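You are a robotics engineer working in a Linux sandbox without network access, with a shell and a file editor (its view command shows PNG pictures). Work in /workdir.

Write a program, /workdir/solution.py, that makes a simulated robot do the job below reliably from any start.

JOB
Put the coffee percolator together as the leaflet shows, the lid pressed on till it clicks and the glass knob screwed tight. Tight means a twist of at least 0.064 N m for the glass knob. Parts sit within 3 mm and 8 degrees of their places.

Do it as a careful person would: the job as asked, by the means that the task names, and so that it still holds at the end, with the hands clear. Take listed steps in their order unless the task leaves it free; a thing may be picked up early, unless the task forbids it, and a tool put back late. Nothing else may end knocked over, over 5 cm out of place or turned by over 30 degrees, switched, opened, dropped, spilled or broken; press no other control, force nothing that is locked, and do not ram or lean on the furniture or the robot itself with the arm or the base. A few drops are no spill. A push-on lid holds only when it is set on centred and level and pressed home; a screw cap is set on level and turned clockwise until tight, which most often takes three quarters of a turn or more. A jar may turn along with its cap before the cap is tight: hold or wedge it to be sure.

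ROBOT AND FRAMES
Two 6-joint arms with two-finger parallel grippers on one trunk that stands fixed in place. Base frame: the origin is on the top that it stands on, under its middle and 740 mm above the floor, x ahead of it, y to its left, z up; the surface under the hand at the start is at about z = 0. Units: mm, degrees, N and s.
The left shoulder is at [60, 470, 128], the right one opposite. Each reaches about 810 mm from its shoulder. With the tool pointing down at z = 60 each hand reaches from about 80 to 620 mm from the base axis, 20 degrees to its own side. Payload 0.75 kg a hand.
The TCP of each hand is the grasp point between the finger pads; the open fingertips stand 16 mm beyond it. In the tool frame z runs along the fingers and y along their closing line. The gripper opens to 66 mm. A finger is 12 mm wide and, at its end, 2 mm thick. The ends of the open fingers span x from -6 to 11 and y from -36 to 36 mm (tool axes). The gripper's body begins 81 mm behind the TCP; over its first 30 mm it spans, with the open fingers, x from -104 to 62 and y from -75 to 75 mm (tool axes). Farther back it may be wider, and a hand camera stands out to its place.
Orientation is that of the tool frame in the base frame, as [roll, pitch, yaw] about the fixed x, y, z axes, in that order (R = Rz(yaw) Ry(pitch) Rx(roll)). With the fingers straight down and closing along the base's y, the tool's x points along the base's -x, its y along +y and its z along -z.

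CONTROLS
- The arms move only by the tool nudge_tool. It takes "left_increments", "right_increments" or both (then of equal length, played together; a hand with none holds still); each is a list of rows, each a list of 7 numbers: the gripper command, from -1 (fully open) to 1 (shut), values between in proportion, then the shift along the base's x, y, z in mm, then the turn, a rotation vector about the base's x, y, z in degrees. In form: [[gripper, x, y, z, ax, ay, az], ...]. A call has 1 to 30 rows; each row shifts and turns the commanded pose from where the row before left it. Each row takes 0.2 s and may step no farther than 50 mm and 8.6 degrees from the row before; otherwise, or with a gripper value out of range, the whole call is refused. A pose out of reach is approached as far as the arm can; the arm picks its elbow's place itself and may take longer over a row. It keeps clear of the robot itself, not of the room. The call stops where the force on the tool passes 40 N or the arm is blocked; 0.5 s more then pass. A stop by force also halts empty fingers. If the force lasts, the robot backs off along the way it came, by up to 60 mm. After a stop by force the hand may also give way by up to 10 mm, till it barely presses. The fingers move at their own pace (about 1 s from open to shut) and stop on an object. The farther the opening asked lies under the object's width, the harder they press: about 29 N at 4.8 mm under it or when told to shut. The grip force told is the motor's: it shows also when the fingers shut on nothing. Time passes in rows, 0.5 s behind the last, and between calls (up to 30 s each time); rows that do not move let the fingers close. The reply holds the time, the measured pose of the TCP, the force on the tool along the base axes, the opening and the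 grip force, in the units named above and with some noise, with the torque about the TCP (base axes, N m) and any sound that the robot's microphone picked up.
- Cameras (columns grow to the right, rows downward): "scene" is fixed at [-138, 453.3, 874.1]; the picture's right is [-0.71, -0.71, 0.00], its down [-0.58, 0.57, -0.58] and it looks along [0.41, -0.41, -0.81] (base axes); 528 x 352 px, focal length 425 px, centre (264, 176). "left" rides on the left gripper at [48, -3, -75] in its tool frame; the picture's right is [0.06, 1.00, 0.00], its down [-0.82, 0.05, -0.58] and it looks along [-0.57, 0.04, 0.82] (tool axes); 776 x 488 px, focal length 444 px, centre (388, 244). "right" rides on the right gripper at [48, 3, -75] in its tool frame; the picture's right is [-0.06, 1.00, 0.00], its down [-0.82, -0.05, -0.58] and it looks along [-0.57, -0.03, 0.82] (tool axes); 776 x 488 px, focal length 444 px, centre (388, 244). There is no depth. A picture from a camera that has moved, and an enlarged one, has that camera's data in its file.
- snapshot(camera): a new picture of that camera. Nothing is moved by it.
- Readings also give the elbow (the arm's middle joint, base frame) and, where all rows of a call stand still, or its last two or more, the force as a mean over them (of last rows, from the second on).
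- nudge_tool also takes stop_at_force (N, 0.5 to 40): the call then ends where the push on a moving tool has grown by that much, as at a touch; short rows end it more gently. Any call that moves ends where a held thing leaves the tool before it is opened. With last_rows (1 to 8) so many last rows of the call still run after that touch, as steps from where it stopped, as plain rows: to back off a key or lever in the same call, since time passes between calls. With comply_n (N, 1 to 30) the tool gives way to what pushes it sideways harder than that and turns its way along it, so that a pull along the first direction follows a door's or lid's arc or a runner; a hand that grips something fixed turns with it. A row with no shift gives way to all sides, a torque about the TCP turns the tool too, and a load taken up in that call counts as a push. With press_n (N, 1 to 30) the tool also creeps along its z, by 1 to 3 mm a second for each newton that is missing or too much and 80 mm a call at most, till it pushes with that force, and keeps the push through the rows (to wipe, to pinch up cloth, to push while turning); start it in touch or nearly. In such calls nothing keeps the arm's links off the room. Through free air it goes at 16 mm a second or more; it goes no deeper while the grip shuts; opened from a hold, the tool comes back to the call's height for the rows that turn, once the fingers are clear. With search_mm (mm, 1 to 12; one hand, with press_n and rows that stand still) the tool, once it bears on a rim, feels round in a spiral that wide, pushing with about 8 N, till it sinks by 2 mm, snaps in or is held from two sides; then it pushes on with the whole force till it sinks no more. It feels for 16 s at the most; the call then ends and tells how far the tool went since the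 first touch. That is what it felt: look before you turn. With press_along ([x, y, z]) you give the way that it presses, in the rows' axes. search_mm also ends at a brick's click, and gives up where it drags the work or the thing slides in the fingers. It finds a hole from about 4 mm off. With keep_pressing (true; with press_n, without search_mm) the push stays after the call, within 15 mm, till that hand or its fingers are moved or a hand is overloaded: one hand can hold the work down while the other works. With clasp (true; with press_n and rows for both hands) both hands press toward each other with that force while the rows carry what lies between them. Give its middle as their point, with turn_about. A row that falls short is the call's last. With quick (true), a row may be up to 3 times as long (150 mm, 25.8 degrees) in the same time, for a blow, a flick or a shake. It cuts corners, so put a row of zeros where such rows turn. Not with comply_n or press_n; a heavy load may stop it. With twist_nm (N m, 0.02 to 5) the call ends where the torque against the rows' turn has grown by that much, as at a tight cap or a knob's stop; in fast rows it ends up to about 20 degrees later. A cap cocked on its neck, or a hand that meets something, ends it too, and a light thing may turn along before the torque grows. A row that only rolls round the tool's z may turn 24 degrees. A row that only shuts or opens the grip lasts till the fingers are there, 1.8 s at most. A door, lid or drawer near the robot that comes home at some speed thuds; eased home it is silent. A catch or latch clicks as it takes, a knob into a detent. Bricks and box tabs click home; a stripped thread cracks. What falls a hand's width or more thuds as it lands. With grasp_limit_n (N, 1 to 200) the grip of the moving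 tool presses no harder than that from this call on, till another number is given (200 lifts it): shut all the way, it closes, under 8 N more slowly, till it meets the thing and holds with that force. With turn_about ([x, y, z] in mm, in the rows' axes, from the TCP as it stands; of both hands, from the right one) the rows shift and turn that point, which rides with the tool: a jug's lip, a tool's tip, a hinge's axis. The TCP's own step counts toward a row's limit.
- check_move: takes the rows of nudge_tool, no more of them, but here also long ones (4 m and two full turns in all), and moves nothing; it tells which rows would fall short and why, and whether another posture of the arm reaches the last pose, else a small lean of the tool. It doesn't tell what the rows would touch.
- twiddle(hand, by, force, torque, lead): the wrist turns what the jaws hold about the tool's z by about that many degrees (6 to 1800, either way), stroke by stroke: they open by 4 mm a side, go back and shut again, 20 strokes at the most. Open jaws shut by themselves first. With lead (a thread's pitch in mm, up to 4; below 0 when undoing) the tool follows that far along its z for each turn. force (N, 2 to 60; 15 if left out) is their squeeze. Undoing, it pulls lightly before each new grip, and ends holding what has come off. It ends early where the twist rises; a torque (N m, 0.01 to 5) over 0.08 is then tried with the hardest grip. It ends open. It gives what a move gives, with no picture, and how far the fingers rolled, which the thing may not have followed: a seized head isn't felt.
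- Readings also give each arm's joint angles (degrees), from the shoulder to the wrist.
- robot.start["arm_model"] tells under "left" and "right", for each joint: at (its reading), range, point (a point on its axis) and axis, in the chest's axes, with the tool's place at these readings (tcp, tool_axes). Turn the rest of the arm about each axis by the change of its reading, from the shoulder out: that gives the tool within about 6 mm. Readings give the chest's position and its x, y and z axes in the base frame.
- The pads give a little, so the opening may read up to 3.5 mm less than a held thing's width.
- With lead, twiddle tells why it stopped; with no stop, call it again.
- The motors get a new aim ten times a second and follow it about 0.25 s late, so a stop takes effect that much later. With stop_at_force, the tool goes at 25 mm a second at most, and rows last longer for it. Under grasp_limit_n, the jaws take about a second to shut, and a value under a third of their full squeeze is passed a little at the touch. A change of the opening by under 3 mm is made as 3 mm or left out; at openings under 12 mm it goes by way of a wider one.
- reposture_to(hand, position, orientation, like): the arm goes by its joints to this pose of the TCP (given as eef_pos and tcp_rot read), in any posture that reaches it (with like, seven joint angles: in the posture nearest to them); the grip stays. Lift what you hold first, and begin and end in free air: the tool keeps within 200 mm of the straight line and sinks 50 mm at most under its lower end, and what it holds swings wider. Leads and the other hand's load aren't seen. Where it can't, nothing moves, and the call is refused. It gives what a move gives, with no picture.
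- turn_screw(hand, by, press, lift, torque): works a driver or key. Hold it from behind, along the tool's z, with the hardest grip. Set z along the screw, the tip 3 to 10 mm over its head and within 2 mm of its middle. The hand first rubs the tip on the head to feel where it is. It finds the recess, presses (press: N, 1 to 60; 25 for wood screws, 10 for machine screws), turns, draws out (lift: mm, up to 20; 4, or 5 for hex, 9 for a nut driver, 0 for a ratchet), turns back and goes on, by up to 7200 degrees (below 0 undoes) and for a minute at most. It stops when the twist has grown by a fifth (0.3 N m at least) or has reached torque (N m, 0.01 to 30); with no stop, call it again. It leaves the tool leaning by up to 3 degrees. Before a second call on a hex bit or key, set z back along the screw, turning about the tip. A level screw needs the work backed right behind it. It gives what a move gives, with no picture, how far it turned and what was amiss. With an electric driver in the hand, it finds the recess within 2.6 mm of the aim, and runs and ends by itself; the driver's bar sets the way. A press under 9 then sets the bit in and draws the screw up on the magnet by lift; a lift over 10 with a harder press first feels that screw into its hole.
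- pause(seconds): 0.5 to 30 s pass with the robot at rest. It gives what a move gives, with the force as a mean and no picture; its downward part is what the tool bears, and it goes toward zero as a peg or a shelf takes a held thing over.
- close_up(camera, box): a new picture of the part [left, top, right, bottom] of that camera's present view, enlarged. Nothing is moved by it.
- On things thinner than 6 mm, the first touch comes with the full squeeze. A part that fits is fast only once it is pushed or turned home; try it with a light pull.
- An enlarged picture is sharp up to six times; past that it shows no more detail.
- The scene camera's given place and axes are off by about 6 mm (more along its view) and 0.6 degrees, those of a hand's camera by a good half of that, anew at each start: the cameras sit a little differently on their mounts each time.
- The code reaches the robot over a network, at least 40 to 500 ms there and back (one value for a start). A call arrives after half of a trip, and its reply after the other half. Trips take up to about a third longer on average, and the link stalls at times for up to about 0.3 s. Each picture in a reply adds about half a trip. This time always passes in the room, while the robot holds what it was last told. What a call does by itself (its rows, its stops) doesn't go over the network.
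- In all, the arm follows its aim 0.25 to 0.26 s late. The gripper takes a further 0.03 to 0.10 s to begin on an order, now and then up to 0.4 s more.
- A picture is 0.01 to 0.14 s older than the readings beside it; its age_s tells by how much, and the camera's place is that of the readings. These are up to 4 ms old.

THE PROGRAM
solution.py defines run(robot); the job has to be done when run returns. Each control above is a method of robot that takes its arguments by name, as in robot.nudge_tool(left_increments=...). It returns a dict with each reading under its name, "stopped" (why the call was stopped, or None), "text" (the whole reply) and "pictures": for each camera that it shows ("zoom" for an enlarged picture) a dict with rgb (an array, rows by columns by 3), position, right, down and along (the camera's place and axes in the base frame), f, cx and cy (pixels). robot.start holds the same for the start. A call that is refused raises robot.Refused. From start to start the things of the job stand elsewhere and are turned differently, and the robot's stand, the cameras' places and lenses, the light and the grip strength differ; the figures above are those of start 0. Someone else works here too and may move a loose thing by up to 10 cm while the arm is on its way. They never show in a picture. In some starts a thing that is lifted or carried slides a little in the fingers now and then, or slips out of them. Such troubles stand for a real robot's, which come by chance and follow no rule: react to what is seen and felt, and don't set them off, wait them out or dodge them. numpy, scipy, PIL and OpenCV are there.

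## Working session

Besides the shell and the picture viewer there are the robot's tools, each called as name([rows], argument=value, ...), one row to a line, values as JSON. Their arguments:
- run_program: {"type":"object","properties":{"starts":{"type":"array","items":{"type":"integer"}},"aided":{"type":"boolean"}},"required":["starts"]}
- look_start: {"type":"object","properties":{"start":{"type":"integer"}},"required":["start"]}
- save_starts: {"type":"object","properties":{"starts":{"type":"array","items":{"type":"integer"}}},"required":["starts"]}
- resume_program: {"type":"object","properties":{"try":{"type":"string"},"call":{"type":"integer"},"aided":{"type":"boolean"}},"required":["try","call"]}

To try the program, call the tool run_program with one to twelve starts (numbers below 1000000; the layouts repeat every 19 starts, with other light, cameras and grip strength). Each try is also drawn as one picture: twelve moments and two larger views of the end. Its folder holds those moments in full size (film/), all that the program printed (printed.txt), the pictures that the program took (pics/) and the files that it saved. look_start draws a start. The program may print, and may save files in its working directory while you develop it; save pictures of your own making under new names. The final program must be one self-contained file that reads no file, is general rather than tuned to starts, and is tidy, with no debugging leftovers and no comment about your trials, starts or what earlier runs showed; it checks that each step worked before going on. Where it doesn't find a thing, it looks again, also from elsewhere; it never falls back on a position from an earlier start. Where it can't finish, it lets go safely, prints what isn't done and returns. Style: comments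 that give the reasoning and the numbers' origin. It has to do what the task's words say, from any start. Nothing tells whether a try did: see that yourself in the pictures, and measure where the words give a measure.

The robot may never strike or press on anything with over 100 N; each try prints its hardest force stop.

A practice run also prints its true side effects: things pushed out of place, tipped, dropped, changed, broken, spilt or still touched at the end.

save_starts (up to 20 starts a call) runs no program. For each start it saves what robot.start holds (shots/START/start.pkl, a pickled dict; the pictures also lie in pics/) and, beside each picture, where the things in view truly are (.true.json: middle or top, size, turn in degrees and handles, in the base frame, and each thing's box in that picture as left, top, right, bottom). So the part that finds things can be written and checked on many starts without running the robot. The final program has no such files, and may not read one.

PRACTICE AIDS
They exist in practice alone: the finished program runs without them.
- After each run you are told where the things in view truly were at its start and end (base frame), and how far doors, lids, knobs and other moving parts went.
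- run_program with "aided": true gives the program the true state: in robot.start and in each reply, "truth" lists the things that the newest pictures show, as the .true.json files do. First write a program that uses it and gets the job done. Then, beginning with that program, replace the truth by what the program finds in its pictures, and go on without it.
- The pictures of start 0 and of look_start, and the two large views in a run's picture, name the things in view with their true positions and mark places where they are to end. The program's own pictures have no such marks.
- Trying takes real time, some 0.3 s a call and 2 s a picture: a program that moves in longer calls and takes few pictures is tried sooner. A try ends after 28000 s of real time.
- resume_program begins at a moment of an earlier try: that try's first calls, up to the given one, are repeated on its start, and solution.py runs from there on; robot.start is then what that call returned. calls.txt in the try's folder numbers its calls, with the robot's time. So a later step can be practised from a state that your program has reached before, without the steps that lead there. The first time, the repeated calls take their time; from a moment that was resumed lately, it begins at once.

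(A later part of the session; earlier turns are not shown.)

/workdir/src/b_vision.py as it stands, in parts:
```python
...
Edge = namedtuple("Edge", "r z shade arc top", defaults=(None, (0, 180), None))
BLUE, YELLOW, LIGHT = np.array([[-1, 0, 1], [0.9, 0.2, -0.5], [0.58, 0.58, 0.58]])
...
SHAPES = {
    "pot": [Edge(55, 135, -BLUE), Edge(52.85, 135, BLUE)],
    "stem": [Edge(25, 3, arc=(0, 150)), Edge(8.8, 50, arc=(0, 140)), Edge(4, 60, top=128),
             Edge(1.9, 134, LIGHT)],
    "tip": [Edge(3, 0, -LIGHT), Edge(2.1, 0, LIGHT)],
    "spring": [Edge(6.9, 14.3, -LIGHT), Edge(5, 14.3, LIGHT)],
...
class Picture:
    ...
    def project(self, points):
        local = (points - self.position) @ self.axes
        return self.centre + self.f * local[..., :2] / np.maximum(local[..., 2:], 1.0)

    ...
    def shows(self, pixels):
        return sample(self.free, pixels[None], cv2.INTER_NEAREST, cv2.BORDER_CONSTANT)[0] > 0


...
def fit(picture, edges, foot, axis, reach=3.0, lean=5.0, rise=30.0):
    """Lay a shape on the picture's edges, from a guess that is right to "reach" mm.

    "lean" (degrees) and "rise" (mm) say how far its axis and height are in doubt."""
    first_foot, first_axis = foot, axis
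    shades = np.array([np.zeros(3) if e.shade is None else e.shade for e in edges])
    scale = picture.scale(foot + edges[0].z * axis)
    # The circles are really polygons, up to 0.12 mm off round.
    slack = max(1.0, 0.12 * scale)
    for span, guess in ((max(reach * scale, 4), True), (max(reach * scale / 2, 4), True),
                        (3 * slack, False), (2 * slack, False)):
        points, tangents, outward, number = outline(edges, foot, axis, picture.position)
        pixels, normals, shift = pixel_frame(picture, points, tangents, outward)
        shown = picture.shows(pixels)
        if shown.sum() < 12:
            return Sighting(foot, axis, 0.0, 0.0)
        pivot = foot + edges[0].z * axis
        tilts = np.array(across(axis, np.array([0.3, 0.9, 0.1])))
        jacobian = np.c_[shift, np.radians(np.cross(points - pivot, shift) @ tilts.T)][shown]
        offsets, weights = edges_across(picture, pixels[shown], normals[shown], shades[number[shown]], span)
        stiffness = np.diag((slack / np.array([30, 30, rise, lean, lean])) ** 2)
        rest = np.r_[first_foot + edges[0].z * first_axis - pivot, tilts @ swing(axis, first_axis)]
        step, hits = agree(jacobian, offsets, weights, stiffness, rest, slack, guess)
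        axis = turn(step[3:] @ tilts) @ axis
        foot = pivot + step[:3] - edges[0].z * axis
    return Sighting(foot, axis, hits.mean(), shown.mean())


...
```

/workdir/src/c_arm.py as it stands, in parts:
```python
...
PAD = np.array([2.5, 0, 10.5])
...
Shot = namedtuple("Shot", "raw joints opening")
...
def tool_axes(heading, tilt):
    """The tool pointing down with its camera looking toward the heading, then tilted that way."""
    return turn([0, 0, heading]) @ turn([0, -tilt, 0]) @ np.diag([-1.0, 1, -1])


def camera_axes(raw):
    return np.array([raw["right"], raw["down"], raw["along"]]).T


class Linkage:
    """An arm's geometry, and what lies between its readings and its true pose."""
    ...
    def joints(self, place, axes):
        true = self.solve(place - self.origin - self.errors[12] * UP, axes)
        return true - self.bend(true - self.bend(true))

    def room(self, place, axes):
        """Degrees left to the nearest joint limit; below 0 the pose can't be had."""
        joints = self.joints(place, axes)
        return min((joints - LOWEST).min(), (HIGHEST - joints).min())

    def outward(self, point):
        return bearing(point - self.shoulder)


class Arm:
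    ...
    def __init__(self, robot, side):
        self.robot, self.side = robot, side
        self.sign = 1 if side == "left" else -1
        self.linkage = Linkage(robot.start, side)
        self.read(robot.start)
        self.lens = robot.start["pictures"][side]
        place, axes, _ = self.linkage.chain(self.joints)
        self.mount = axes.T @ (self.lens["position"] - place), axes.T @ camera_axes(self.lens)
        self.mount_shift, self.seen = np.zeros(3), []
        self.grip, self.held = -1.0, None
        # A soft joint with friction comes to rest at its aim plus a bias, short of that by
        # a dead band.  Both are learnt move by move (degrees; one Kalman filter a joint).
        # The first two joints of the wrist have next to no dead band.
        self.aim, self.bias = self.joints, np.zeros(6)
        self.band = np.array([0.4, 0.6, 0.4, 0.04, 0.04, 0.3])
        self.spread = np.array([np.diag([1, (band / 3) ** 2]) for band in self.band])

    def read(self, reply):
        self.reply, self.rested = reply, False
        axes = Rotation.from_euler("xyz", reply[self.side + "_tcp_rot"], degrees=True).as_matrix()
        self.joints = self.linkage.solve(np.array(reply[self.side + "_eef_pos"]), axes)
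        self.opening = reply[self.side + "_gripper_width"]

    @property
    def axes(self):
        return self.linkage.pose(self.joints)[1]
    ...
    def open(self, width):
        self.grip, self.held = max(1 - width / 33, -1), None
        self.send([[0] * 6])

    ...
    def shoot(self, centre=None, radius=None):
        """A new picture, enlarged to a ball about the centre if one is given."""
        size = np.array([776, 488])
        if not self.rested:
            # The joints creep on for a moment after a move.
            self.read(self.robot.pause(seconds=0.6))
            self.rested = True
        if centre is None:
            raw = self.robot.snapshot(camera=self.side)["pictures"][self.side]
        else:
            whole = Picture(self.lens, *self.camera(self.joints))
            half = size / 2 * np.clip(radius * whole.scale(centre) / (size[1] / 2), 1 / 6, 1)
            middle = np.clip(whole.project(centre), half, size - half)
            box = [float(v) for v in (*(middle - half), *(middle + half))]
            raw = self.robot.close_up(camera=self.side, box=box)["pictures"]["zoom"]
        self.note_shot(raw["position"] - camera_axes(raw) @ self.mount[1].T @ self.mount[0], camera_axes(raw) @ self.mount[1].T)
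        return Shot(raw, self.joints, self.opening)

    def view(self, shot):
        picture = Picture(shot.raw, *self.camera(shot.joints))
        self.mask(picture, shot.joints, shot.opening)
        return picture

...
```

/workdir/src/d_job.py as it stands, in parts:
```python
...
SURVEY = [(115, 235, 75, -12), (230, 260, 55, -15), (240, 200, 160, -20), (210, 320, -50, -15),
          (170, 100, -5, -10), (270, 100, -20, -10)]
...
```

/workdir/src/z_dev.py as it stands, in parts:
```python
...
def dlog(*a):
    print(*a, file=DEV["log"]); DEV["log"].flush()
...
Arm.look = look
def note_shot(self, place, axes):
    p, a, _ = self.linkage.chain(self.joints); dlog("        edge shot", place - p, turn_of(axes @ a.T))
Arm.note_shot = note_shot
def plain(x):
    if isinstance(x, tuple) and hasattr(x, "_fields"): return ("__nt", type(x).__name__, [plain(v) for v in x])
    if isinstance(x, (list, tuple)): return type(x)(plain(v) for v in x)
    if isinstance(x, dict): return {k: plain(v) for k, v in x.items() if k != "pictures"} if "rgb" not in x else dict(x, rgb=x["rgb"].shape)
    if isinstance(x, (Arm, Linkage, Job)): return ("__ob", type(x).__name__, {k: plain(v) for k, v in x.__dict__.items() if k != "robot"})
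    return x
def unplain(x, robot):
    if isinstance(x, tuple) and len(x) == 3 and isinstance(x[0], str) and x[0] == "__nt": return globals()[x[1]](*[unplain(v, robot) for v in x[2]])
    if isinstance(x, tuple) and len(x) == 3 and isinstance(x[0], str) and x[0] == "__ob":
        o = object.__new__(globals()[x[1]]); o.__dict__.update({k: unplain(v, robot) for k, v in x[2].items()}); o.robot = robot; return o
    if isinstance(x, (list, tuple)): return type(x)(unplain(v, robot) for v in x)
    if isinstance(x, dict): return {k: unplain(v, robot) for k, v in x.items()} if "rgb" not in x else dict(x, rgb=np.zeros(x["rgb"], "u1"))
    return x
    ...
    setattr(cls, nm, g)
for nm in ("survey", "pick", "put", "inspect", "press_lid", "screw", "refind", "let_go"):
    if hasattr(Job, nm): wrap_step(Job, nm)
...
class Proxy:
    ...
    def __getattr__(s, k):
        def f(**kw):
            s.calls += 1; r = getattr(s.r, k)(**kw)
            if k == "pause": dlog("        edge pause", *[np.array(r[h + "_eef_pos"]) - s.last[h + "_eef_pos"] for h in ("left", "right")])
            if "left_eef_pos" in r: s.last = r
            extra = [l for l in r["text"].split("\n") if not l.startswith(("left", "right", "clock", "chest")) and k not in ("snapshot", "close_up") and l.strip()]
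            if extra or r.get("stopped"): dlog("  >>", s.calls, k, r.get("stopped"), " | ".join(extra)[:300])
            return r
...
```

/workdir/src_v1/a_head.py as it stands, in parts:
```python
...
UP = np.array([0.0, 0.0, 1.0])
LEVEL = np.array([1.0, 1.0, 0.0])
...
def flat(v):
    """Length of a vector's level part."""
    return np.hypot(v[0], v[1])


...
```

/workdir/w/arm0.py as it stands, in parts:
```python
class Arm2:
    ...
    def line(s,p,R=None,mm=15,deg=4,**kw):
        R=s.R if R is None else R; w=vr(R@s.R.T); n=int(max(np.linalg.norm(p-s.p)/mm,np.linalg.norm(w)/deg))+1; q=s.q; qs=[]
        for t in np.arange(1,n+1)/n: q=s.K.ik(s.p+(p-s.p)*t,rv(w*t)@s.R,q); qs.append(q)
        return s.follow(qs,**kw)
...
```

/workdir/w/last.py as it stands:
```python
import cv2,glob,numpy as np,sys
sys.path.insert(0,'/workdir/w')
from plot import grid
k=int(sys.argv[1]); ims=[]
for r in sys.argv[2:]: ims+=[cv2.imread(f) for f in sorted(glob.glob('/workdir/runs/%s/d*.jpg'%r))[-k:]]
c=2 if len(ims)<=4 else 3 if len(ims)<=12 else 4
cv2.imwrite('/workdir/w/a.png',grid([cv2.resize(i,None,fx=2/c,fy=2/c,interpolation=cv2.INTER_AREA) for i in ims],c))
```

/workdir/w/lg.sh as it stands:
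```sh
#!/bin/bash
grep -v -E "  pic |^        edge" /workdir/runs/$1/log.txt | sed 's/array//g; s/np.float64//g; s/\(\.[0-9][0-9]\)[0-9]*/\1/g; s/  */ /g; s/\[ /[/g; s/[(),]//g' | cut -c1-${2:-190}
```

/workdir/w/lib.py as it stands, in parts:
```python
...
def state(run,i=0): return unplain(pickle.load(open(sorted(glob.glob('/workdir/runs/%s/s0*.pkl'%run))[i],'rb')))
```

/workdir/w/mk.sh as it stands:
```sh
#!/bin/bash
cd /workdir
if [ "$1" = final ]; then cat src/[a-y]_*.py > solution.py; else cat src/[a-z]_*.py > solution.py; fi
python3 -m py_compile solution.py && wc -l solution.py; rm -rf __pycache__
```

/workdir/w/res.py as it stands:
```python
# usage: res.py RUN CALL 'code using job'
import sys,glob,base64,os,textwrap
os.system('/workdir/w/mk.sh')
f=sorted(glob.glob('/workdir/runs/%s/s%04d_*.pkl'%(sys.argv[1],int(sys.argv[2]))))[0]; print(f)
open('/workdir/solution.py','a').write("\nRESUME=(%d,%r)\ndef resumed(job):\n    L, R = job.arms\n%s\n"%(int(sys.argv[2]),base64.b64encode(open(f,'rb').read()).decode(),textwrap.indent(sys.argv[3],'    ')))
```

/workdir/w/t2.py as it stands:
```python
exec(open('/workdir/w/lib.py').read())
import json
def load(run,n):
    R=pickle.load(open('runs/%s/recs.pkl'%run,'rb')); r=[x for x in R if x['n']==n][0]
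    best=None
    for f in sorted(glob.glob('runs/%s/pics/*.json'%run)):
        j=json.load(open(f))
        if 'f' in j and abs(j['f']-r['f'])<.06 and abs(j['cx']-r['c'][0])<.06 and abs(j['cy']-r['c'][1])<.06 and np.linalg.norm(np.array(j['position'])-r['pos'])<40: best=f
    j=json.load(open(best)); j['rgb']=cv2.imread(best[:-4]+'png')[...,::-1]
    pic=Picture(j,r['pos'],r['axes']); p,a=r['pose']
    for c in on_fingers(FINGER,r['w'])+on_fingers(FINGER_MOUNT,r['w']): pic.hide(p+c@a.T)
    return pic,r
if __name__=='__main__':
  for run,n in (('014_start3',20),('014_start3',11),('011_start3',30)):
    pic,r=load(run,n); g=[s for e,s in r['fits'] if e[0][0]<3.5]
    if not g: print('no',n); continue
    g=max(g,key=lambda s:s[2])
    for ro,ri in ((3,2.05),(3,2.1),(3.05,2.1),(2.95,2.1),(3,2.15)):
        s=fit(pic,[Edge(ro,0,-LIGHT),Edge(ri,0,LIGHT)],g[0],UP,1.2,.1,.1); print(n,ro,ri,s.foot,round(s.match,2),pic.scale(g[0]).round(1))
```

```bash
cd /workdir; cat start0/pics/000_scene.json | head -c 600; ls start0 start0/pics; ls shots | head -30; cat shots/5/pics/*scene.true.json | head -c 3000
```

```text
{"position": [-138.0, 453.3, 874.1], "right": [-0.7055, -0.7087, 0.0], "down": [-0.5751, 0.5725, -0.5843], "along": [0.4141, -0.4122, -0.8115], "f": 425.0, "cx": 264.0, "cy": 176.0, "age_s": 0.089}start0:
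pics

start0/pics:
000_left.json
000_left.png
000_right.json
000_right.png
000_scene.json
000_scene.png
0
1
10
11
12
13
14
15
16
17
18
19
2
3
4
5
6
7
8
9
{"time_s": 0.0, "things": [{"name": "percolator pot", "centre": [178.0, -54.0, 68.0], "size": [201.0, 112.0, 135.0], "yaw": 21.0, "tilt": 0, "foot_top_z": [0.0, 135.0], "box": [232, 152, 323, 234]}, {"name": "pump stem", "centre": [283.0, 142.0, 73.0], "size": [50.0, 50.0, 135.0], "yaw": -88.0, "tilt": 0, "foot_top_z": [5.0, 140.0], "box": [163, 189, 187, 248]}, {"name": "coil spring", "centre": [161.0, 141.0, 13.0], "size": [15.0, 15.0, 16.0], "yaw": 87.0, "tilt": 0, "foot_top_z": [5.0, 21.0], "box": [212, 261, 220, 272]}, {"name": "coffee basket", "centre": [129.0, -236.0, 26.0], "size": [88.0, 88.0, 42.0], "yaw": -92.0, "tilt": 0, "foot_top_z": [5.0, 47.0], "box": [320, 159, 359, 196]}, {"name": "mesh filter", "centre": [121.0, 219.0, 13.0], "size": [77.0, 77.0, 16.0], "yaw": -88.0, "tilt": 0, "foot_top_z": [5.0, 21.0], "box": [179, 288, 222, 326]}, {"name": "water spreader", "centre": [231.0, 229.0, 15.0], "size": [94.0, 94.0, 19.0], "yaw": -88.0, "tilt": 0, "foot_top_z": [5.0, 24.0], "box": [132, 256, 183, 298]}, {"name": "percolator lid", "centre": [277.0, -253.0, 21.0], "size": [116.0, 116.0, 32.0], "yaw": -72.0, "tilt": 0, "foot_top_z": [5.0, 37.0], "box": [272, 141, 317, 166]}, {"name": "glass knob", "centre": [120.0, -327.0, 21.0], "size": [36.0, 36.0, 32.0], "yaw": -75.0, "tilt": 0, "foot_top_z": [5.0, 37.0], "box": [354, 157, 369, 171]}, {"name": "percolator leaflet", "centre": [475.0, 57.0, 133.0], "size": [420.0, 193.0, 265.0], "yaw": -93.0, "tilt": 0, "foot_top_z": [0.0, 265.0], "box": [18, 47, 241, 249]}, {"name": "pump tray", "centre": [197.0, 189.0, 7.0], "size": [190.0, 270.0, 14.0], "yaw": -88.0, "tilt":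 0, "foot_top_z": [0.0, 14.0], "box": [104, 217, 268, 349]}, {"name": "basket tray", "centre": [201.0, -271.0, 6.0], "size": [190.0, 270.0, 11.0], "yaw": -92.0, "tilt": 0, "foot_top_z": [0.0, 11.0], "box": [265, 130, 372, 208]}]}
```

View /workdir/start0/pics/000_scene.png

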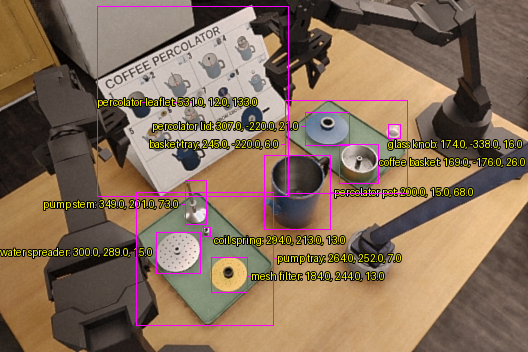

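```bash
cd /workdir; ls runs/015_start5 | grep -v "^d0"; ls runs/015_start5/d0* | tail -1; python3 w/last.py 12 015_start5; tail -45 runs/015_start5/calls.txt | cut -c1-200
```

```text
calls.txt
film
film.png
log.txt
pics
printed.txt
recs.pkl
s0063_pick_stem.pkl
s0082_put_stem.pkl
s0100_inspect_stem.pkl
s0107_pick_spring.pkl
s0133_put_spring.pkl
s0159_inspect_spring.pkl
s0166_pick_basket.pkl
s0194_put_basket.pkl
s0221_inspect_basket.pkl
s0228_pick_filter.pkl
s0244_put_filter.pkl
s0267_inspect_filter.pkl
s0274_pick_spreader.pkl
s0291_put_spreader.pkl
s0316_inspect_spreader.pkl
s0323_pick_lid.pkl
s0340_put_lid.pkl
s0357_press_lid_.pkl
s0361_inspect_lid.pkl
s0368_pick_knob.pkl
s0386_put_knob.pkl
solution.py
runs/015_start5/d075.jpg
350 710.0 s nudge_tool
351 711.5 s pause
352 711.8 s close_up
353 712.5 s close_up
354 714.8 s nudge_tool
355 716.3 s pause
356 716.7 s close_up
357 717.3 s close_up
358 720.5 s nudge_tool
359 721.7 s nudge_tool
360 723.8 s nudge_tool
361 725.1 s nudge_tool
362 727.4 s nudge_tool
363 728.9 s pause
364 729.2 s close_up
365 729.8 s close_up
366 735.3 s nudge_tool
367 740.3 s nudge_tool
368 745.7 s nudge_tool
369 746.8 s nudge_tool
370 752.0 s nudge_tool
371 753.5 s pause
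372 753.9 s close_up
373 758.0 s nudge_tool
374 759.5 s pause
375 759.9 s close_up
376 761.5 s nudge_tool
377 763.5 s nudge_tool
378 765.0 s nudge_tool
379 766.3 s nudge_tool
380 767.8 s pause
381 768.2 s close_up
382 769.8 s nudge_tool
383 771.3 s nudge_tool
384 774.1 s nudge_tool
385 775.6 s pause
386 776.0 s close_up
387 778.3 s nudge_tool
388 783.0 s nudge_tool
389 784.9 s nudge_tool
390 786.4 s nudge_tool
391 787.7 s nudge_tool
392 789.1 s pause
393 789.5 s close_up
394 790.1 s close_up
```

View /workdir/w/a.png

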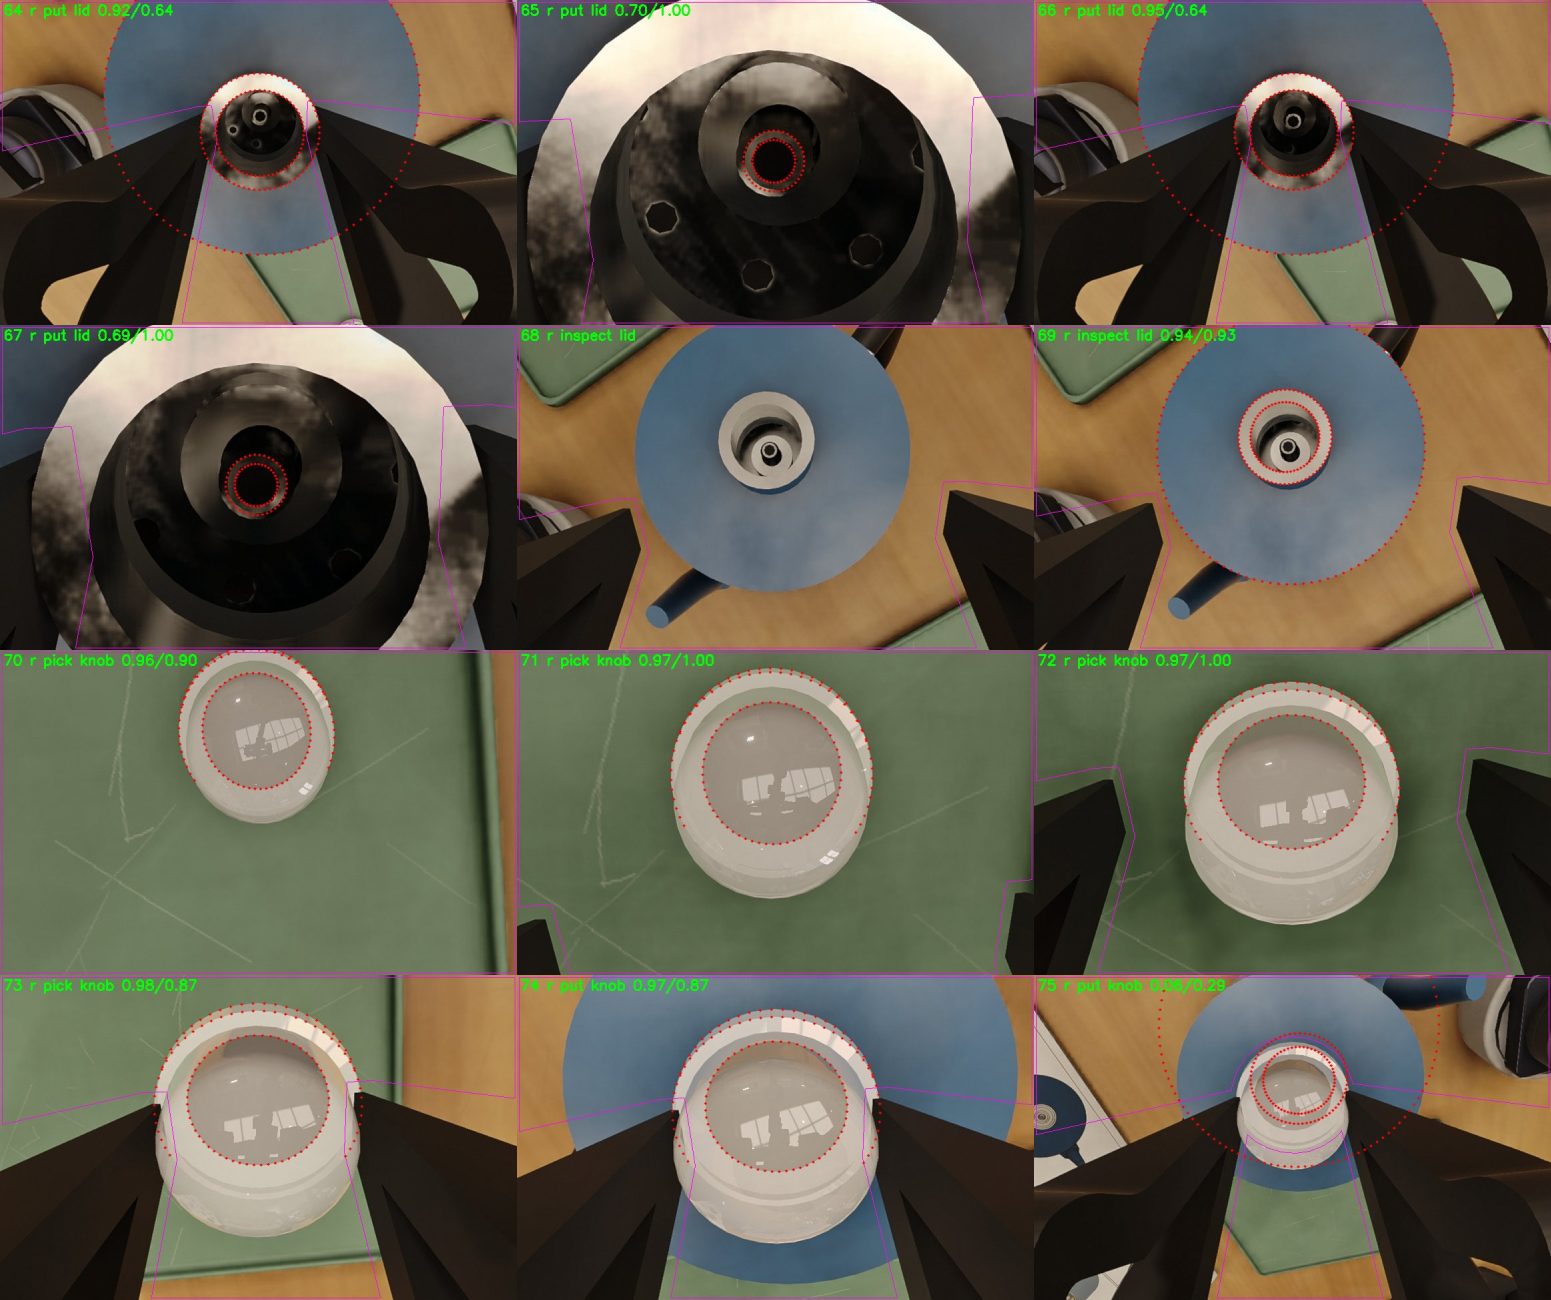

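```bash
cd /workdir; cat > w/t4.py <<'E'
exec(open('/workdir/w/lib.py').read())
import json
st=pickle.load(open('shots/5/start.pkl','rb'))
print(st['arm_model']['right']['range'])
lk={s:Linkage(st,s) for s in ('left','right')}
for n in range(19):
    T={}
    for f in glob.glob('shots/%d/pics/*.true.json'%n):
        for t in json.load(open(f))['things']: T[t['name']]=t
    p=np.array(T['percolator pot']['centre']); out=[]
    for s in ('right','left'):
        L=lk[s]; goal=p*LEVEL+(159+18.5)*UP
        for d in range(0,30):
            ax=tool_axes(L.outward(goal),d)
            if L.room(goal-ax@PAD,ax)>=0: break
        out+=[s,round(flat(goal-L.shoulder)),d,L.joints(goal-ax@PAD,ax).round()]
    print(n,p[:2],T['percolator pot']['yaw'],*out)
L=lk['right']
for r in range(480,680,20):
    goal=L.shoulder*LEVEL+[0,r,177.5]
    for d in range(0,40):
        ax=tool_axes(L.outward(goal),d)
        if L.room(goal-ax@PAD,ax)>=0: break
    print(r,d,L.joints(goal-ax@PAD,ax).round())
E
python3 w/t4.py
```

```text
[[-175.0, 175.0], [-104.0, 70.0], [0.0, 0.0], [2.0, 178.0], [-175.0, 175.0], [-105.0, 126.0], [-175.0, 175.0]]
0 [200.  15.] -92.0 right 505 0 [74. 32. 51. -0. 97. -0.] left 476 0 [-73.  25.  63.  -0.  92.  -0.]
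1 [229. -33.] -33.0 right 469 0 [69. 23. 66.  0. 91. -0.] left 531 1 [-71.  40.  38.   0. 102.   0.]
2 [274. -51.] 32.0 right 470 0 [63. 23. 65. -0. 91.  0.] left 563 9 [-68.  41.  36.  -0.  94.  -0.]
3 [189.  12.] 23.0 right 499 0 [75. 30. 54.  0. 96.  0.] left 476 0 [-74.  24.  63.   0.  92.  -0.]
4 [302. -22.] -19.0 right 509 0 [62. 33. 49. -0. 98. -0.] left 548 5 [-64.  41.  36.   0.  99.   0.]
5 [178. -54.] 21.0 right 432 0 [74. 15. 78.  0. 87. -0.] left 537 2 [-77.  41.  36.  -0. 102.   0.]
6 [256.   5.] -148.0 right 514 0 [68. 35. 46.  0. 99. -0.] left 505 0 [-67.  32.  51.  -0.  97.   0.]
7 [208. -52.] -91.0 right 443 0 [71. 17. 74.  0. 88. -0.] left 543 4 [-74.  40.  37.   0.  99.  -0.]
8 [308. -41.] 50.0 right 496 0 [60. 29. 55.  0. 95. -0.] left 568 10 [-64.  41.  35.  -0.  94.   0.]
9 [170.  14.] -102.0 right 496 0 [77. 30. 55.  0. 95.  0.] left 469 0 [-76.  23.  66.  -0.  91.  -0.]
10 [295. -48.] -130.0 right 483 0 [61. 26. 61.  0. 93.  0.] left 569 11 [-66.  40.  38.  -0.  91.   0.]
11 [176. -34.] -51.0 right 451 0 [75. 19. 72.  0. 89.  0.] left 517 0 [-77.  36.  44.  -0. 100.  -0.]
12 [153.  17.] 98.0 right 496 0 [79. 30. 55. -0. 95. -0.] left 462 0 [-78.  21.  68.  -0.  90.   0.]
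13 [230.  22.] 26.0 right 521 0 [ 71.  37.  42.  -0. 101.   0.] left 479 0 [-69.  25.  62.  -0.  93.   0.]
14 [210. -47.] -23.0 right 449 0 [70. 18. 73. -0. 89.  0.] left 538 3 [-74.  40.  38.  -0. 100.   0.]
15 [281. -35.] -119.0 right 488 0 [63. 27. 59. -0. 94.  0.] left 551 6 [-66.  40.  36.   0.  97.  -0.]
16 [227.  14.] -151.0 right 512 0 [71. 34. 47. -0. 99.  0.] left 486 0 [-70.  27.  59.  -0.  94.   0.]
17 [255.   7.] -55.0 right 515 0 [68. 35. 45.  0. 99. -0.] left 502 0 [-67.  31.  52.   0.  97.   0.]
18 [266. -58.] -20.0 right 461 0 [63. 21. 69.  0. 90.  0.] left 567 10 [-69.  41.  36.   0.  93.   0.]
480 0 [90. 25. 62. -0. 93. -0.]
500 0 [90. 31. 53. -0. 96. -0.]
520 0 [ 90.  37.  43.  -0. 101.  -0.]
540 3 [ 90.  40.  36.  -0. 100.  -0.]
560 8 [90. 41. 36. -0. 96. -0.]
580 13 [90. 41. 35.  0. 90. -0.]
600 18 [90. 42. 35. -0. 85.  0.]
620 23 [90. 43. 35. -0. 79.  0.]
640 28 [90. 43. 35.  0. 73.  0.]
660 33 [90. 44. 35.  0. 68.  0.]
```

```bash
cd /workdir; cp -r src src_v2; python3 - <<'E'
import re
p='src/b_vision.py'; s=open(p).read()
s=s.replace('Edge(55, 135, -BLUE), Edge(52.85, 135, BLUE)','Edge(55.7, 135, -BLUE), Edge(53.55, 135, BLUE)')
open(p,'w').write(s)
E
cat > w/t5.py <<'E'
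exec(open('/workdir/w/lib.py').read())
job=state('015_start5'); arm=job.arms[0]
xs=np.arange(0,481,20); ys=np.arange(480,-81,-20)
G=np.array([[[x,y,10.] for y in ys] for x in xs[::-1]]); C=np.zeros(G.shape[:2],int)
for x,y,aside,tilt in SURVEY:
    place=np.array([x,y,240.]); ax=tool_axes(arm.linkage.outward(place)+aside,tilt)
    q=arm.linkage.joints(place-ax@PAD,ax); pic=arm.view(Shot(arm.lens,q,66))
    px=pic.project(G.reshape(-1,3)); C+=(pic.shows(px)&(np.linalg.norm(G.reshape(-1,3)-pic.position,axis=1)<480)).reshape(C.shape)
print('    ',''.join('%4d'%y for y in ys))
for x,r in zip(xs[::-1],C): print('%4d'%x,''.join('%4d'%v for v in r))
E
python3 w/t5.py; for r in 015_start3 015_start4 015_start6; do w/lg.sh $r 150 | tail -8; done; python3 w/last.py 4 015_start3 015_start4 015_start6
```

```text
      480 460 440 420 400 380 360 340 320 300 280 260 240 220 200 180 160 140 120 100  80  60  40  20   0 -20 -40 -60 -80
 480    1   1   1   1   1   1   1   1   2   2   3   3   2   2   3   3   2   2   2   1   1   0   0   0   0   0   0   0   0
 460    0   1   1   1   1   2   2   2   2   2   2   3   2   2   2   3   2   2   2   2   1   0   0   0   0   0   0   1   1
 440    0   1   1   1   1   2   2   2   2   3   3   4   3   3   3   4   2   3   2   2   1   0   0   0   0   0   1   1   1
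 420    0   0   1   1   1   2   3   3   3   3   3   3   3   3   3   4   5   4   3   3   1   0   0   0   0   1   1   1   1
 400    0   0   0   1   2   3   3   3   3   3   3   2   3   3   4   5   5   4   3   3   2   1   0   1   1   1   1   1   1
 380    0   0   0   2   2   3   3   3   3   3   3   2   3   3   4   4   5   3   3   3   2   3   2   1   1   1   1   1   2
 360    0   0   0   0   2   3   3   3   3   3   3   2   2   3   4   4   5   3   4   4   3   3   2   2   1   1   1   2   2
 340    1   1   1   1   2   3   3   3   3   3   2   2   2   3   3   4   6   5   4   4   3   2   2   2   1   2   2   2   2
 320    1   1   1   1   2   4   4   4   4   4   4   3   3   4   4   5   5   5   4   4   3   2   2   2   2   2   2   2   2
 300    1   1   1   1   1   4   4   4   4   4   4   4   4   4   4   5   4   5   4   4   3   2   2   3   3   2   2   2   2
 280    1   1   1   1   1   3   4   4   4   4   4   4   4   4   4   5   4   5   5   4   3   4   4   4   4   2   2   2   2
 260    1   1   1   1   1   2   4   4   4   4   4   4   4   4   4   4   5   6   6   4   4   4   4   4   3   2   2   2   2
 240    2   2   2   2   2   3   4   4   4   4   4   4   4   4   4   4   5   6   6   4   4   4   4   4   3   2   2   2   2
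 220    2   2   2   2   2   3   3   4   4   4   4   4   4   4   4   4   5   6   5   5   4   4   4   4   3   2   2   2   2
 200    2   2   2   2   2   3   3   4   4   4   4   4   4   4   4   4   5   5   5   5   4   4   4   4   3   2   2   2   2
 180    2   2   2   2   2   3   3   4   4   4   4   4   4   4   4   4   4   5   5   5   3   3   3   2   2   1   2   2   2
 160    2   3   3   3   3   4   3   4   4   4   4   4   3   3   3   3   3   4   4   4   4   3   3   3   3   2   1   1   1
 140    2   3   3   3   3   3   3   3   3   3   3   3   3   3   3   3   3   4   5   5   5   4   4   3   3   2   1   1   1
 120    1   2   2   2   2   3   3   3   3   3   3   3   3   2   2   2   3   3   4   5   5   4   4   3   3   2   1   1   1
 100    1   2   2   2   2   3   3   3   3   2   2   2   2   2   2   2   3   3   4   5   5   5   4   4   2   1   1   1   1
  80    1   1   2   2   2   3   3   3   3   2   2   1   1   1   2   2   3   3   4   5   5   5   4   3   1   0   0   0   1
  60    1   1   2   2   2   3   3   3   3   2   1   1   1   1   1   1   3   3   4   4   4   4   3   2   0   0   0   0   0
  40    0   0   1   1   1   2   2   2   1   0   0   0   0   0   0   0   1   1   2   3   4   4   3   1   1   0   0   0   0
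  20    0   0   0   1   1   2   2   1   1   1   0   0   0   0   0   0   1   1   1   2   3   3   4   2   1   0   0   0   0
   0    0   0   0   1   1   2   1   1   1   1   0   0   0   0   0   0   1   1   1   2   2   1   1   1   0   0   0   0   0
 tip [-0.74 -0.52 5. ] rim [187.58 2.66 135.9 ]
 sight stem [186.95 1.18 1.5 ] [-0.63 -1.48 -4.4 ] [0.19 -0.2 ] 0.82 pad [178.16 31.4 220.31] w 65.9
 stem seated [-0.63 -1.48 -4.4 ] 0.27 0.82
== pick spring call 111 t 241.4 152.0 cpu 33
 heading -165 30.31
 sight spring None pad [139.02 191.66 165.17] w 65.9
!! pick spring the spring is not where it was
end cpu 33
 tip [0.75 0.24 5. ] rim [292.37 -20.48 135.94]
 sight stem [293.48 -21.52 1.01] [1.11 -1.03 -4.93] [0.06 0.05] 0.81 pad [277.93 6.07 221.26] w 65.8
 stem seated [1.11 -1.03 -4.93] 0.07 0.81
== pick spring call 109 t 263.3 164.1 cpu 33
 heading -120 34.03
 sight spring None pad [246.13 218.34 165.2 ] w 65.8
!! pick spring the spring is not where it was
end cpu 33
 sight stem [266.18 8.64 1.13] [-0.7  0.46 -4.44] [0.11 -0.33] 0.86 pad [251.49 34.71 223.92] w 65.9
 stem seated [-0.7  0.46 -4.44] 0.35 0.86
== pick spring call 104 t 245.4 163.3 cpu 33
 heading -60 35.00
 sight spring [155.48 314.03 4.99] [0.23 0.61 -0.01] [-0. -0.] 0.61 pad [155.62 314.22 167.79] w 65.9
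 sight spring None pad [155.16 316.9 45.03] w 65.9
!! pick spring the spring is not where it was
end cpu 33
```

View /workdir/w/a.png

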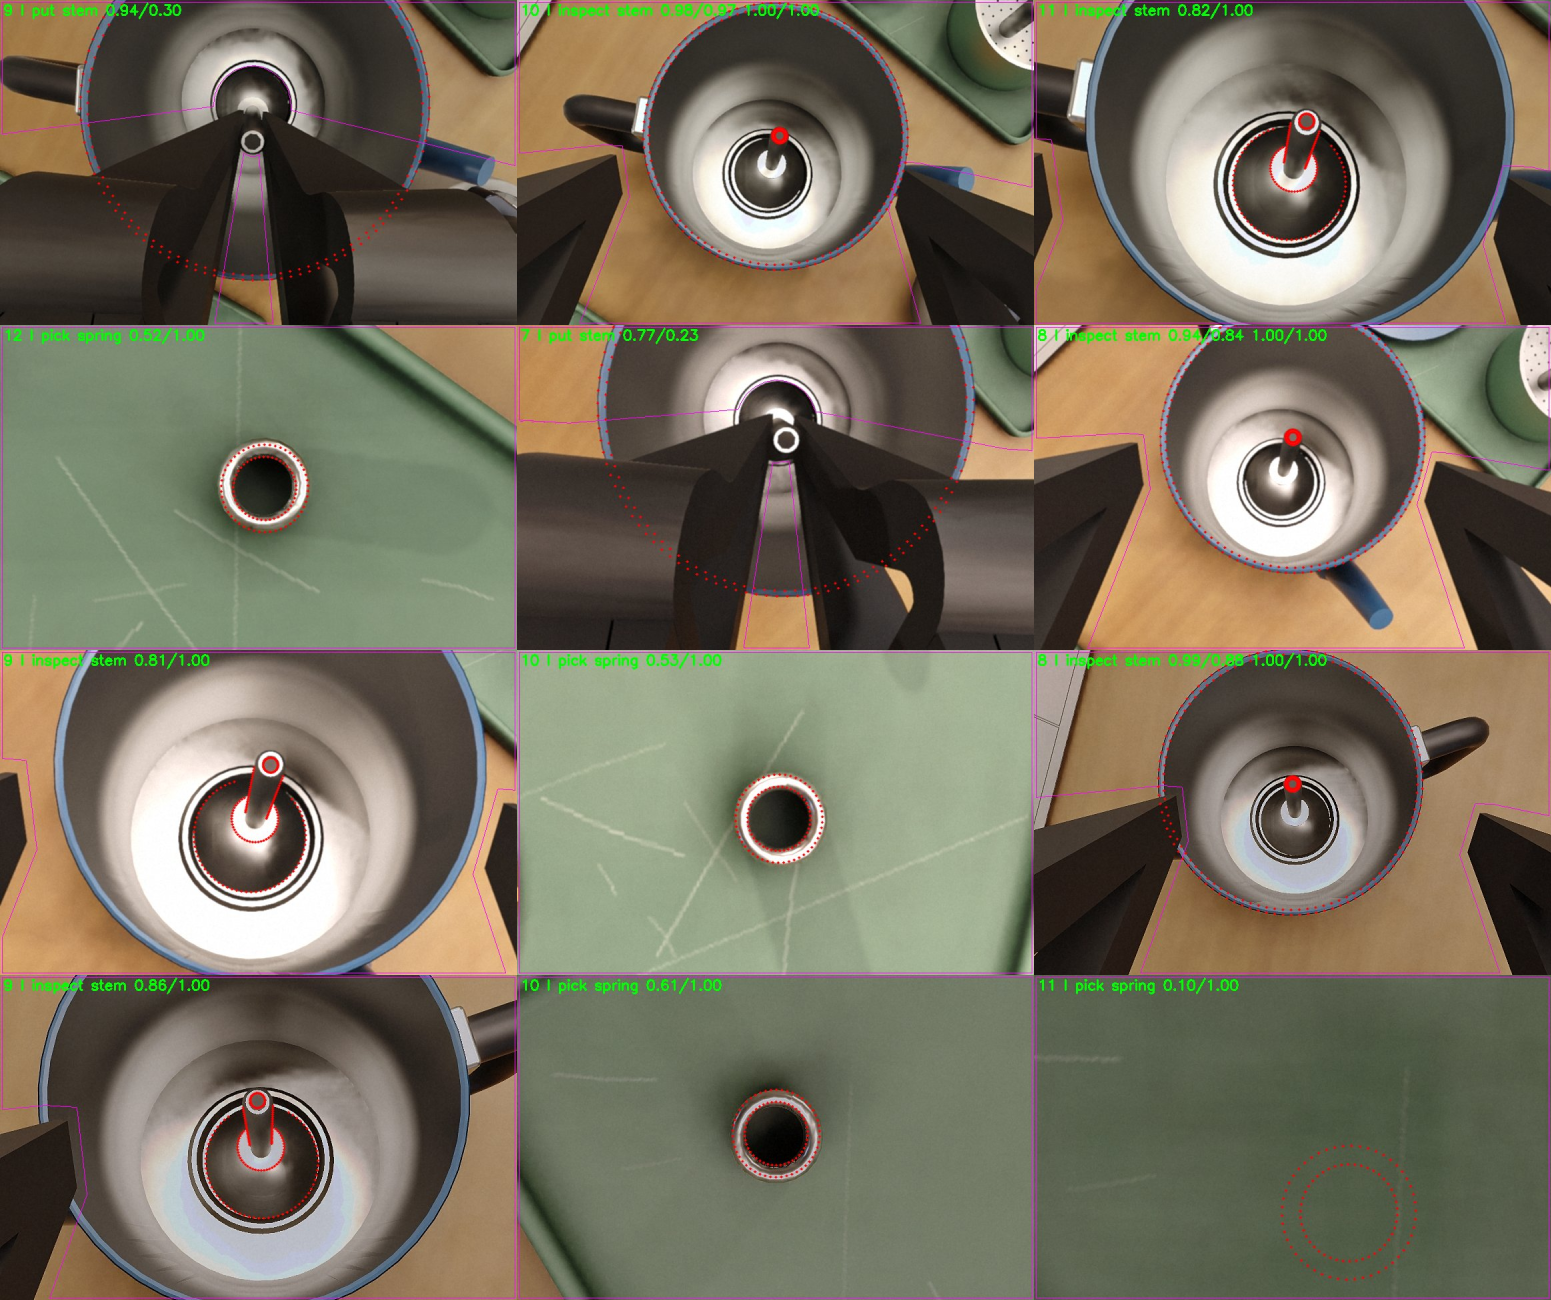

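```bash
cd /workdir; python3 - <<'E'
p='src/b_vision.py'; s=open(p).read()
s=s.replace('''    # The circles are really polygons, up to 0.12 mm off round.
    slack = max(1.0, 0.12 * scale)''','''    # The circles are really polygons, up to 0.12 mm off round; a round wire's edges are softer yet.
    slack = max(1.0, (0.3 if edges is SHAPES["spring"] else 0.12) * scale)''')
open(p,'w').write(s)
E
cat > w/t6.py <<'E'
exec(open('/workdir/w/t2.py').read().split("if __name__")[0])
for run in ('015_start3','015_start4','015_start5','015_start6','014_start3','014_start4'):
    R=pickle.load(open('runs/%s/recs.pkl'%run,'rb'))
    for r in R:
        g=[s for e,s in r['fits'] if e[0][0]==6.9]
        if not g: continue
        pic,r=load(run,r['n']); g=max(g,key=lambda s:s[2])
        s=fit(pic,SHAPES['spring'],g[0],g[1],2.2,.1,.1); print(run,r['n'],r['tag'],round(g[2],2),'->',round(s.match,2),round(s.seen,2),s.foot-g[0])
E
python3 w/t6.py
```

```text
015_start3 12 pick spring 0.52 -> 0.93 1.0 [0.05 0.02 0.  ]
015_start4 10 pick spring 0.53 -> 0.89 1.0 [-0.04 -0.04  0.01]
015_start5 10 pick spring 0.61 -> 0.93 1.0 [-0.01 -0.02  0.  ]
015_start5 11 pick spring 0.66 -> 0.97 1.0 [0.02 0.02 0.01]
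015_start5 12 pick spring 0.6 -> 0.9 1.0 [-0.06  0.02 -0.01]
015_start5 13 pick spring 0.52 -> 0.72 0.67 [-0.1   0.15  0.  ]
015_start5 14 put spring 0.65 -> 0.84 0.66 [ 0.82 -0.03  0.01]
015_start5 16 put spring 0.73 -> 0.88 0.68 [-0.07 -0.03 -0.  ]
015_start5 18 put spring 0.63 -> 0.88 0.62 [0.53 0.19 0.  ]
015_start5 21 inspect spring 0.45 -> 0.66 1.0 [ 0.09 -0.    0.  ]
015_start6 10 pick spring 0.61 -> 0.94 1.0 [-0.23 -0.19 -0.  ]
015_start6 11 pick spring 0.1 -> 0.14 1.0 [-0. -0.  0.]
014_start3 15 pick spring 0.6 -> 0.93 1.0 [ 0.01  0.02 -0.  ]
014_start3 16 pick spring 0.75 -> 0.96 1.0 [ 0.02 -0.    0.  ]
014_start3 17 pick spring 0.65 -> 0.92 1.0 [-0.   -0.   -0.01]
014_start3 18 pick spring 0.55 -> 0.76 0.77 [-0.07 -0.04 -0.  ]
014_start3 19 put spring 0.58 -> 0.87 0.76 [-0.25 -0.46 -0.  ]
```

```bash
cd /workdir; python3 - <<'E'
p='src/c_arm.py'; s=open(p).read()
s=s.replace('''        self.note_shot(raw["position"] - camera_axes(raw) @ self.mount[1].T @ self.mount[0], camera_axes(raw) @ self.mount[1].T)
''','')
s=s.replace('''        self.linkage = Linkage(robot.start, side)
        self.read(robot.start)''','''        self.linkage = Linkage(robot.start, side)
        self.heard = ""
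        self.read(robot.start)''')
s=s.replace('''        self.opening = reply[self.side + "_gripper_width"]
''','''        self.opening = reply[self.side + "_gripper_width"]
        self.heard += "".join(line for line in reply["text"].split("\\n") if line.startswith("heard"))
''')
open(p,'w').write(s)

p='src/z_dev.py'; s=open(p).read()
a=s.index('def note_shot'); b=s.index('def plain')
s=s[:a]+s[b:]
s=s.replace('''            if k == "pause": dlog("        edge pause", *[np.array(r[h + "_eef_pos"]) - s.last[h + "_eef_pos"] for h in ("left", "right")])
''','')
s=s.replace('("survey", "pick", "put", "inspect", "press_lid", "screw", "refind", "let_go")','("survey", "pick", "put", "inspect", "press_lid", "screw", "refind", "recover", "let_go")')
s=s.replace('''o.__dict__.update({k: unplain(v, robot) for k, v in x[2].items()}); o.robot = robot; return o''','''o.heard = ""; o.__dict__.update({k: unplain(v, robot) for k, v in x[2].items()}); o.robot = robot; return o''')
open(p,'w').write(s)
E
python3 w/res.py 015_start5 357 'def rep(t): dlog(t, R.where(R.held[0]) if R.held else R.where(), R.reply["right_wrist_force"], R.reply["right_torque"], R.heard, R.joints)
rep("before")
for f in (8, 14, 20, 28):
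    R.send([[0]*6]*8, press_n=f, press_along=[0,0,-1], comply_n=2); R.forget_aim(); rep(f)
    if "snap" in R.heard: break
R.open(45); rep("open"); R.rise(35, pace=12); R.open(66)
job.inspect(R, "lid")'
```

```text
1163 solution.py
/workdir/runs/015_start5/s0357_press_lid_.pkl
```

resume_program(try="015_start5", call=357)

```text
start 5: the program ran to its end; ended at 735 s after 10 calls; force stops 0; side effects: none; picture: runs/016_start5/film.png
truly, at the start (base frame, mm): percolator pot middle [178.0, -54.0, 68.0], turned 21.0 degrees; pump stem middle [283.0, 142.0, 73.0], turned -88.0 degrees; coil spring middle [161.0, 141.0, 13.0], turned 87.0 degrees; coffee basket middle [129.0, -236.0, 26.0], turned -92.0 degrees; mesh filter middle [121.0, 219.0, 13.0], turned -88.0 degrees; water spreader middle [231.0, 229.0, 15.0], turned -88.0 degrees; percolator lid middle [277.0, -253.0, 21.0], turned -72.0 degrees; glass knob middle [120.0, -327.0, 21.0], turned -75.0 degrees; percolator leaflet middle [475.0, 57.0, 133.0], turned -93.0 degrees; pump tray middle [197.0, 189.0, 7.0], turned -88.0 degrees; basket tray middle [201.0, -271.0, 6.0], turned -92.0 degrees
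truly, at the end (base frame, mm): percolator pot middle [178.0, -52.0, 68.0], turned 21.0 degrees; pump stem middle [171.0, -54.0, 72.0], turned 103.0 degrees; water spreader middle [172.0, -54.0, 119.0], turned 139.0 degrees; percolator lid middle [172.0, -55.0, 143.0], turned -43.0 degrees; glass knob middle [120.0, -327.0, 21.0], turned -75.0 degrees; pump tray middle [197.0, 189.0, 7.0], turned -88.0 degrees; basket tray middle [201.0, -271.0, 6.0], turned -92.0 degrees; percolator leaflet middle [475.0, 57.0, 133.0], turned -93.0 degrees
```

```bash
cd /workdir; w/lg.sh 016_start5 220; cat runs/016_start5/calls.txt | tail -12
```

```text
before [171.75 -54.84 131.77] [-0.4 -1.8 3.5] [-0.04 -0.05 -0.01] [76.98 3.56 98.6 -4.6 63.04 -159.59]
8 [171.56 -54.19 125.3 ] [-0.8 -4.5 10.1] [-0.08 0.04 0.06] [77.02 3.65 99.83 -4.69 61.3 -159.51]
14 [171.56 -53.51 124.88] [-1.1 -4.3 14.2] [-0.04 -0.02 0.01] [77.12 3.38 100.38 -4.92 60.44 -158.82]
 >> 360 nudge_tool None heard: snap
20 [171.54 -53.73 123.69] [-1.0 -5.5 19.4] [-0.06 0.01 0.06] heard: snap [77.11 2.76 101.6 -5. 58.89 -158.76]
open [171.88 -53.21 146.47] [-0.4 -0.5 13.8] [0.06 0.1 0.05] heard: snap [77.2 3.04 101.84 -5.33 58.26 -158.57]
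== inspect lid call 363 t 660.9 729.8 cpu 1
 sight lid [170.53 -54.12 124.1 ] [0.09 3.  -3.4 ] [-0.11 0.21] 0.98 pad [161.02 -88.72 242.04] w 66.1
 lid seated [0.09 3.  -3.4 ] 0.23 0.98
end cpu 1
356 716.7 s close_up
357 717.3 s close_up
358 720.0 s nudge_tool
359 722.5 s nudge_tool
360 724.9 s nudge_tool
361 726.2 s nudge_tool
362 728.3 s nudge_tool
363 729.8 s nudge_tool
364 732.1 s nudge_tool
365 733.5 s pause
366 733.9 s close_up
367 734.5 s close_up
```

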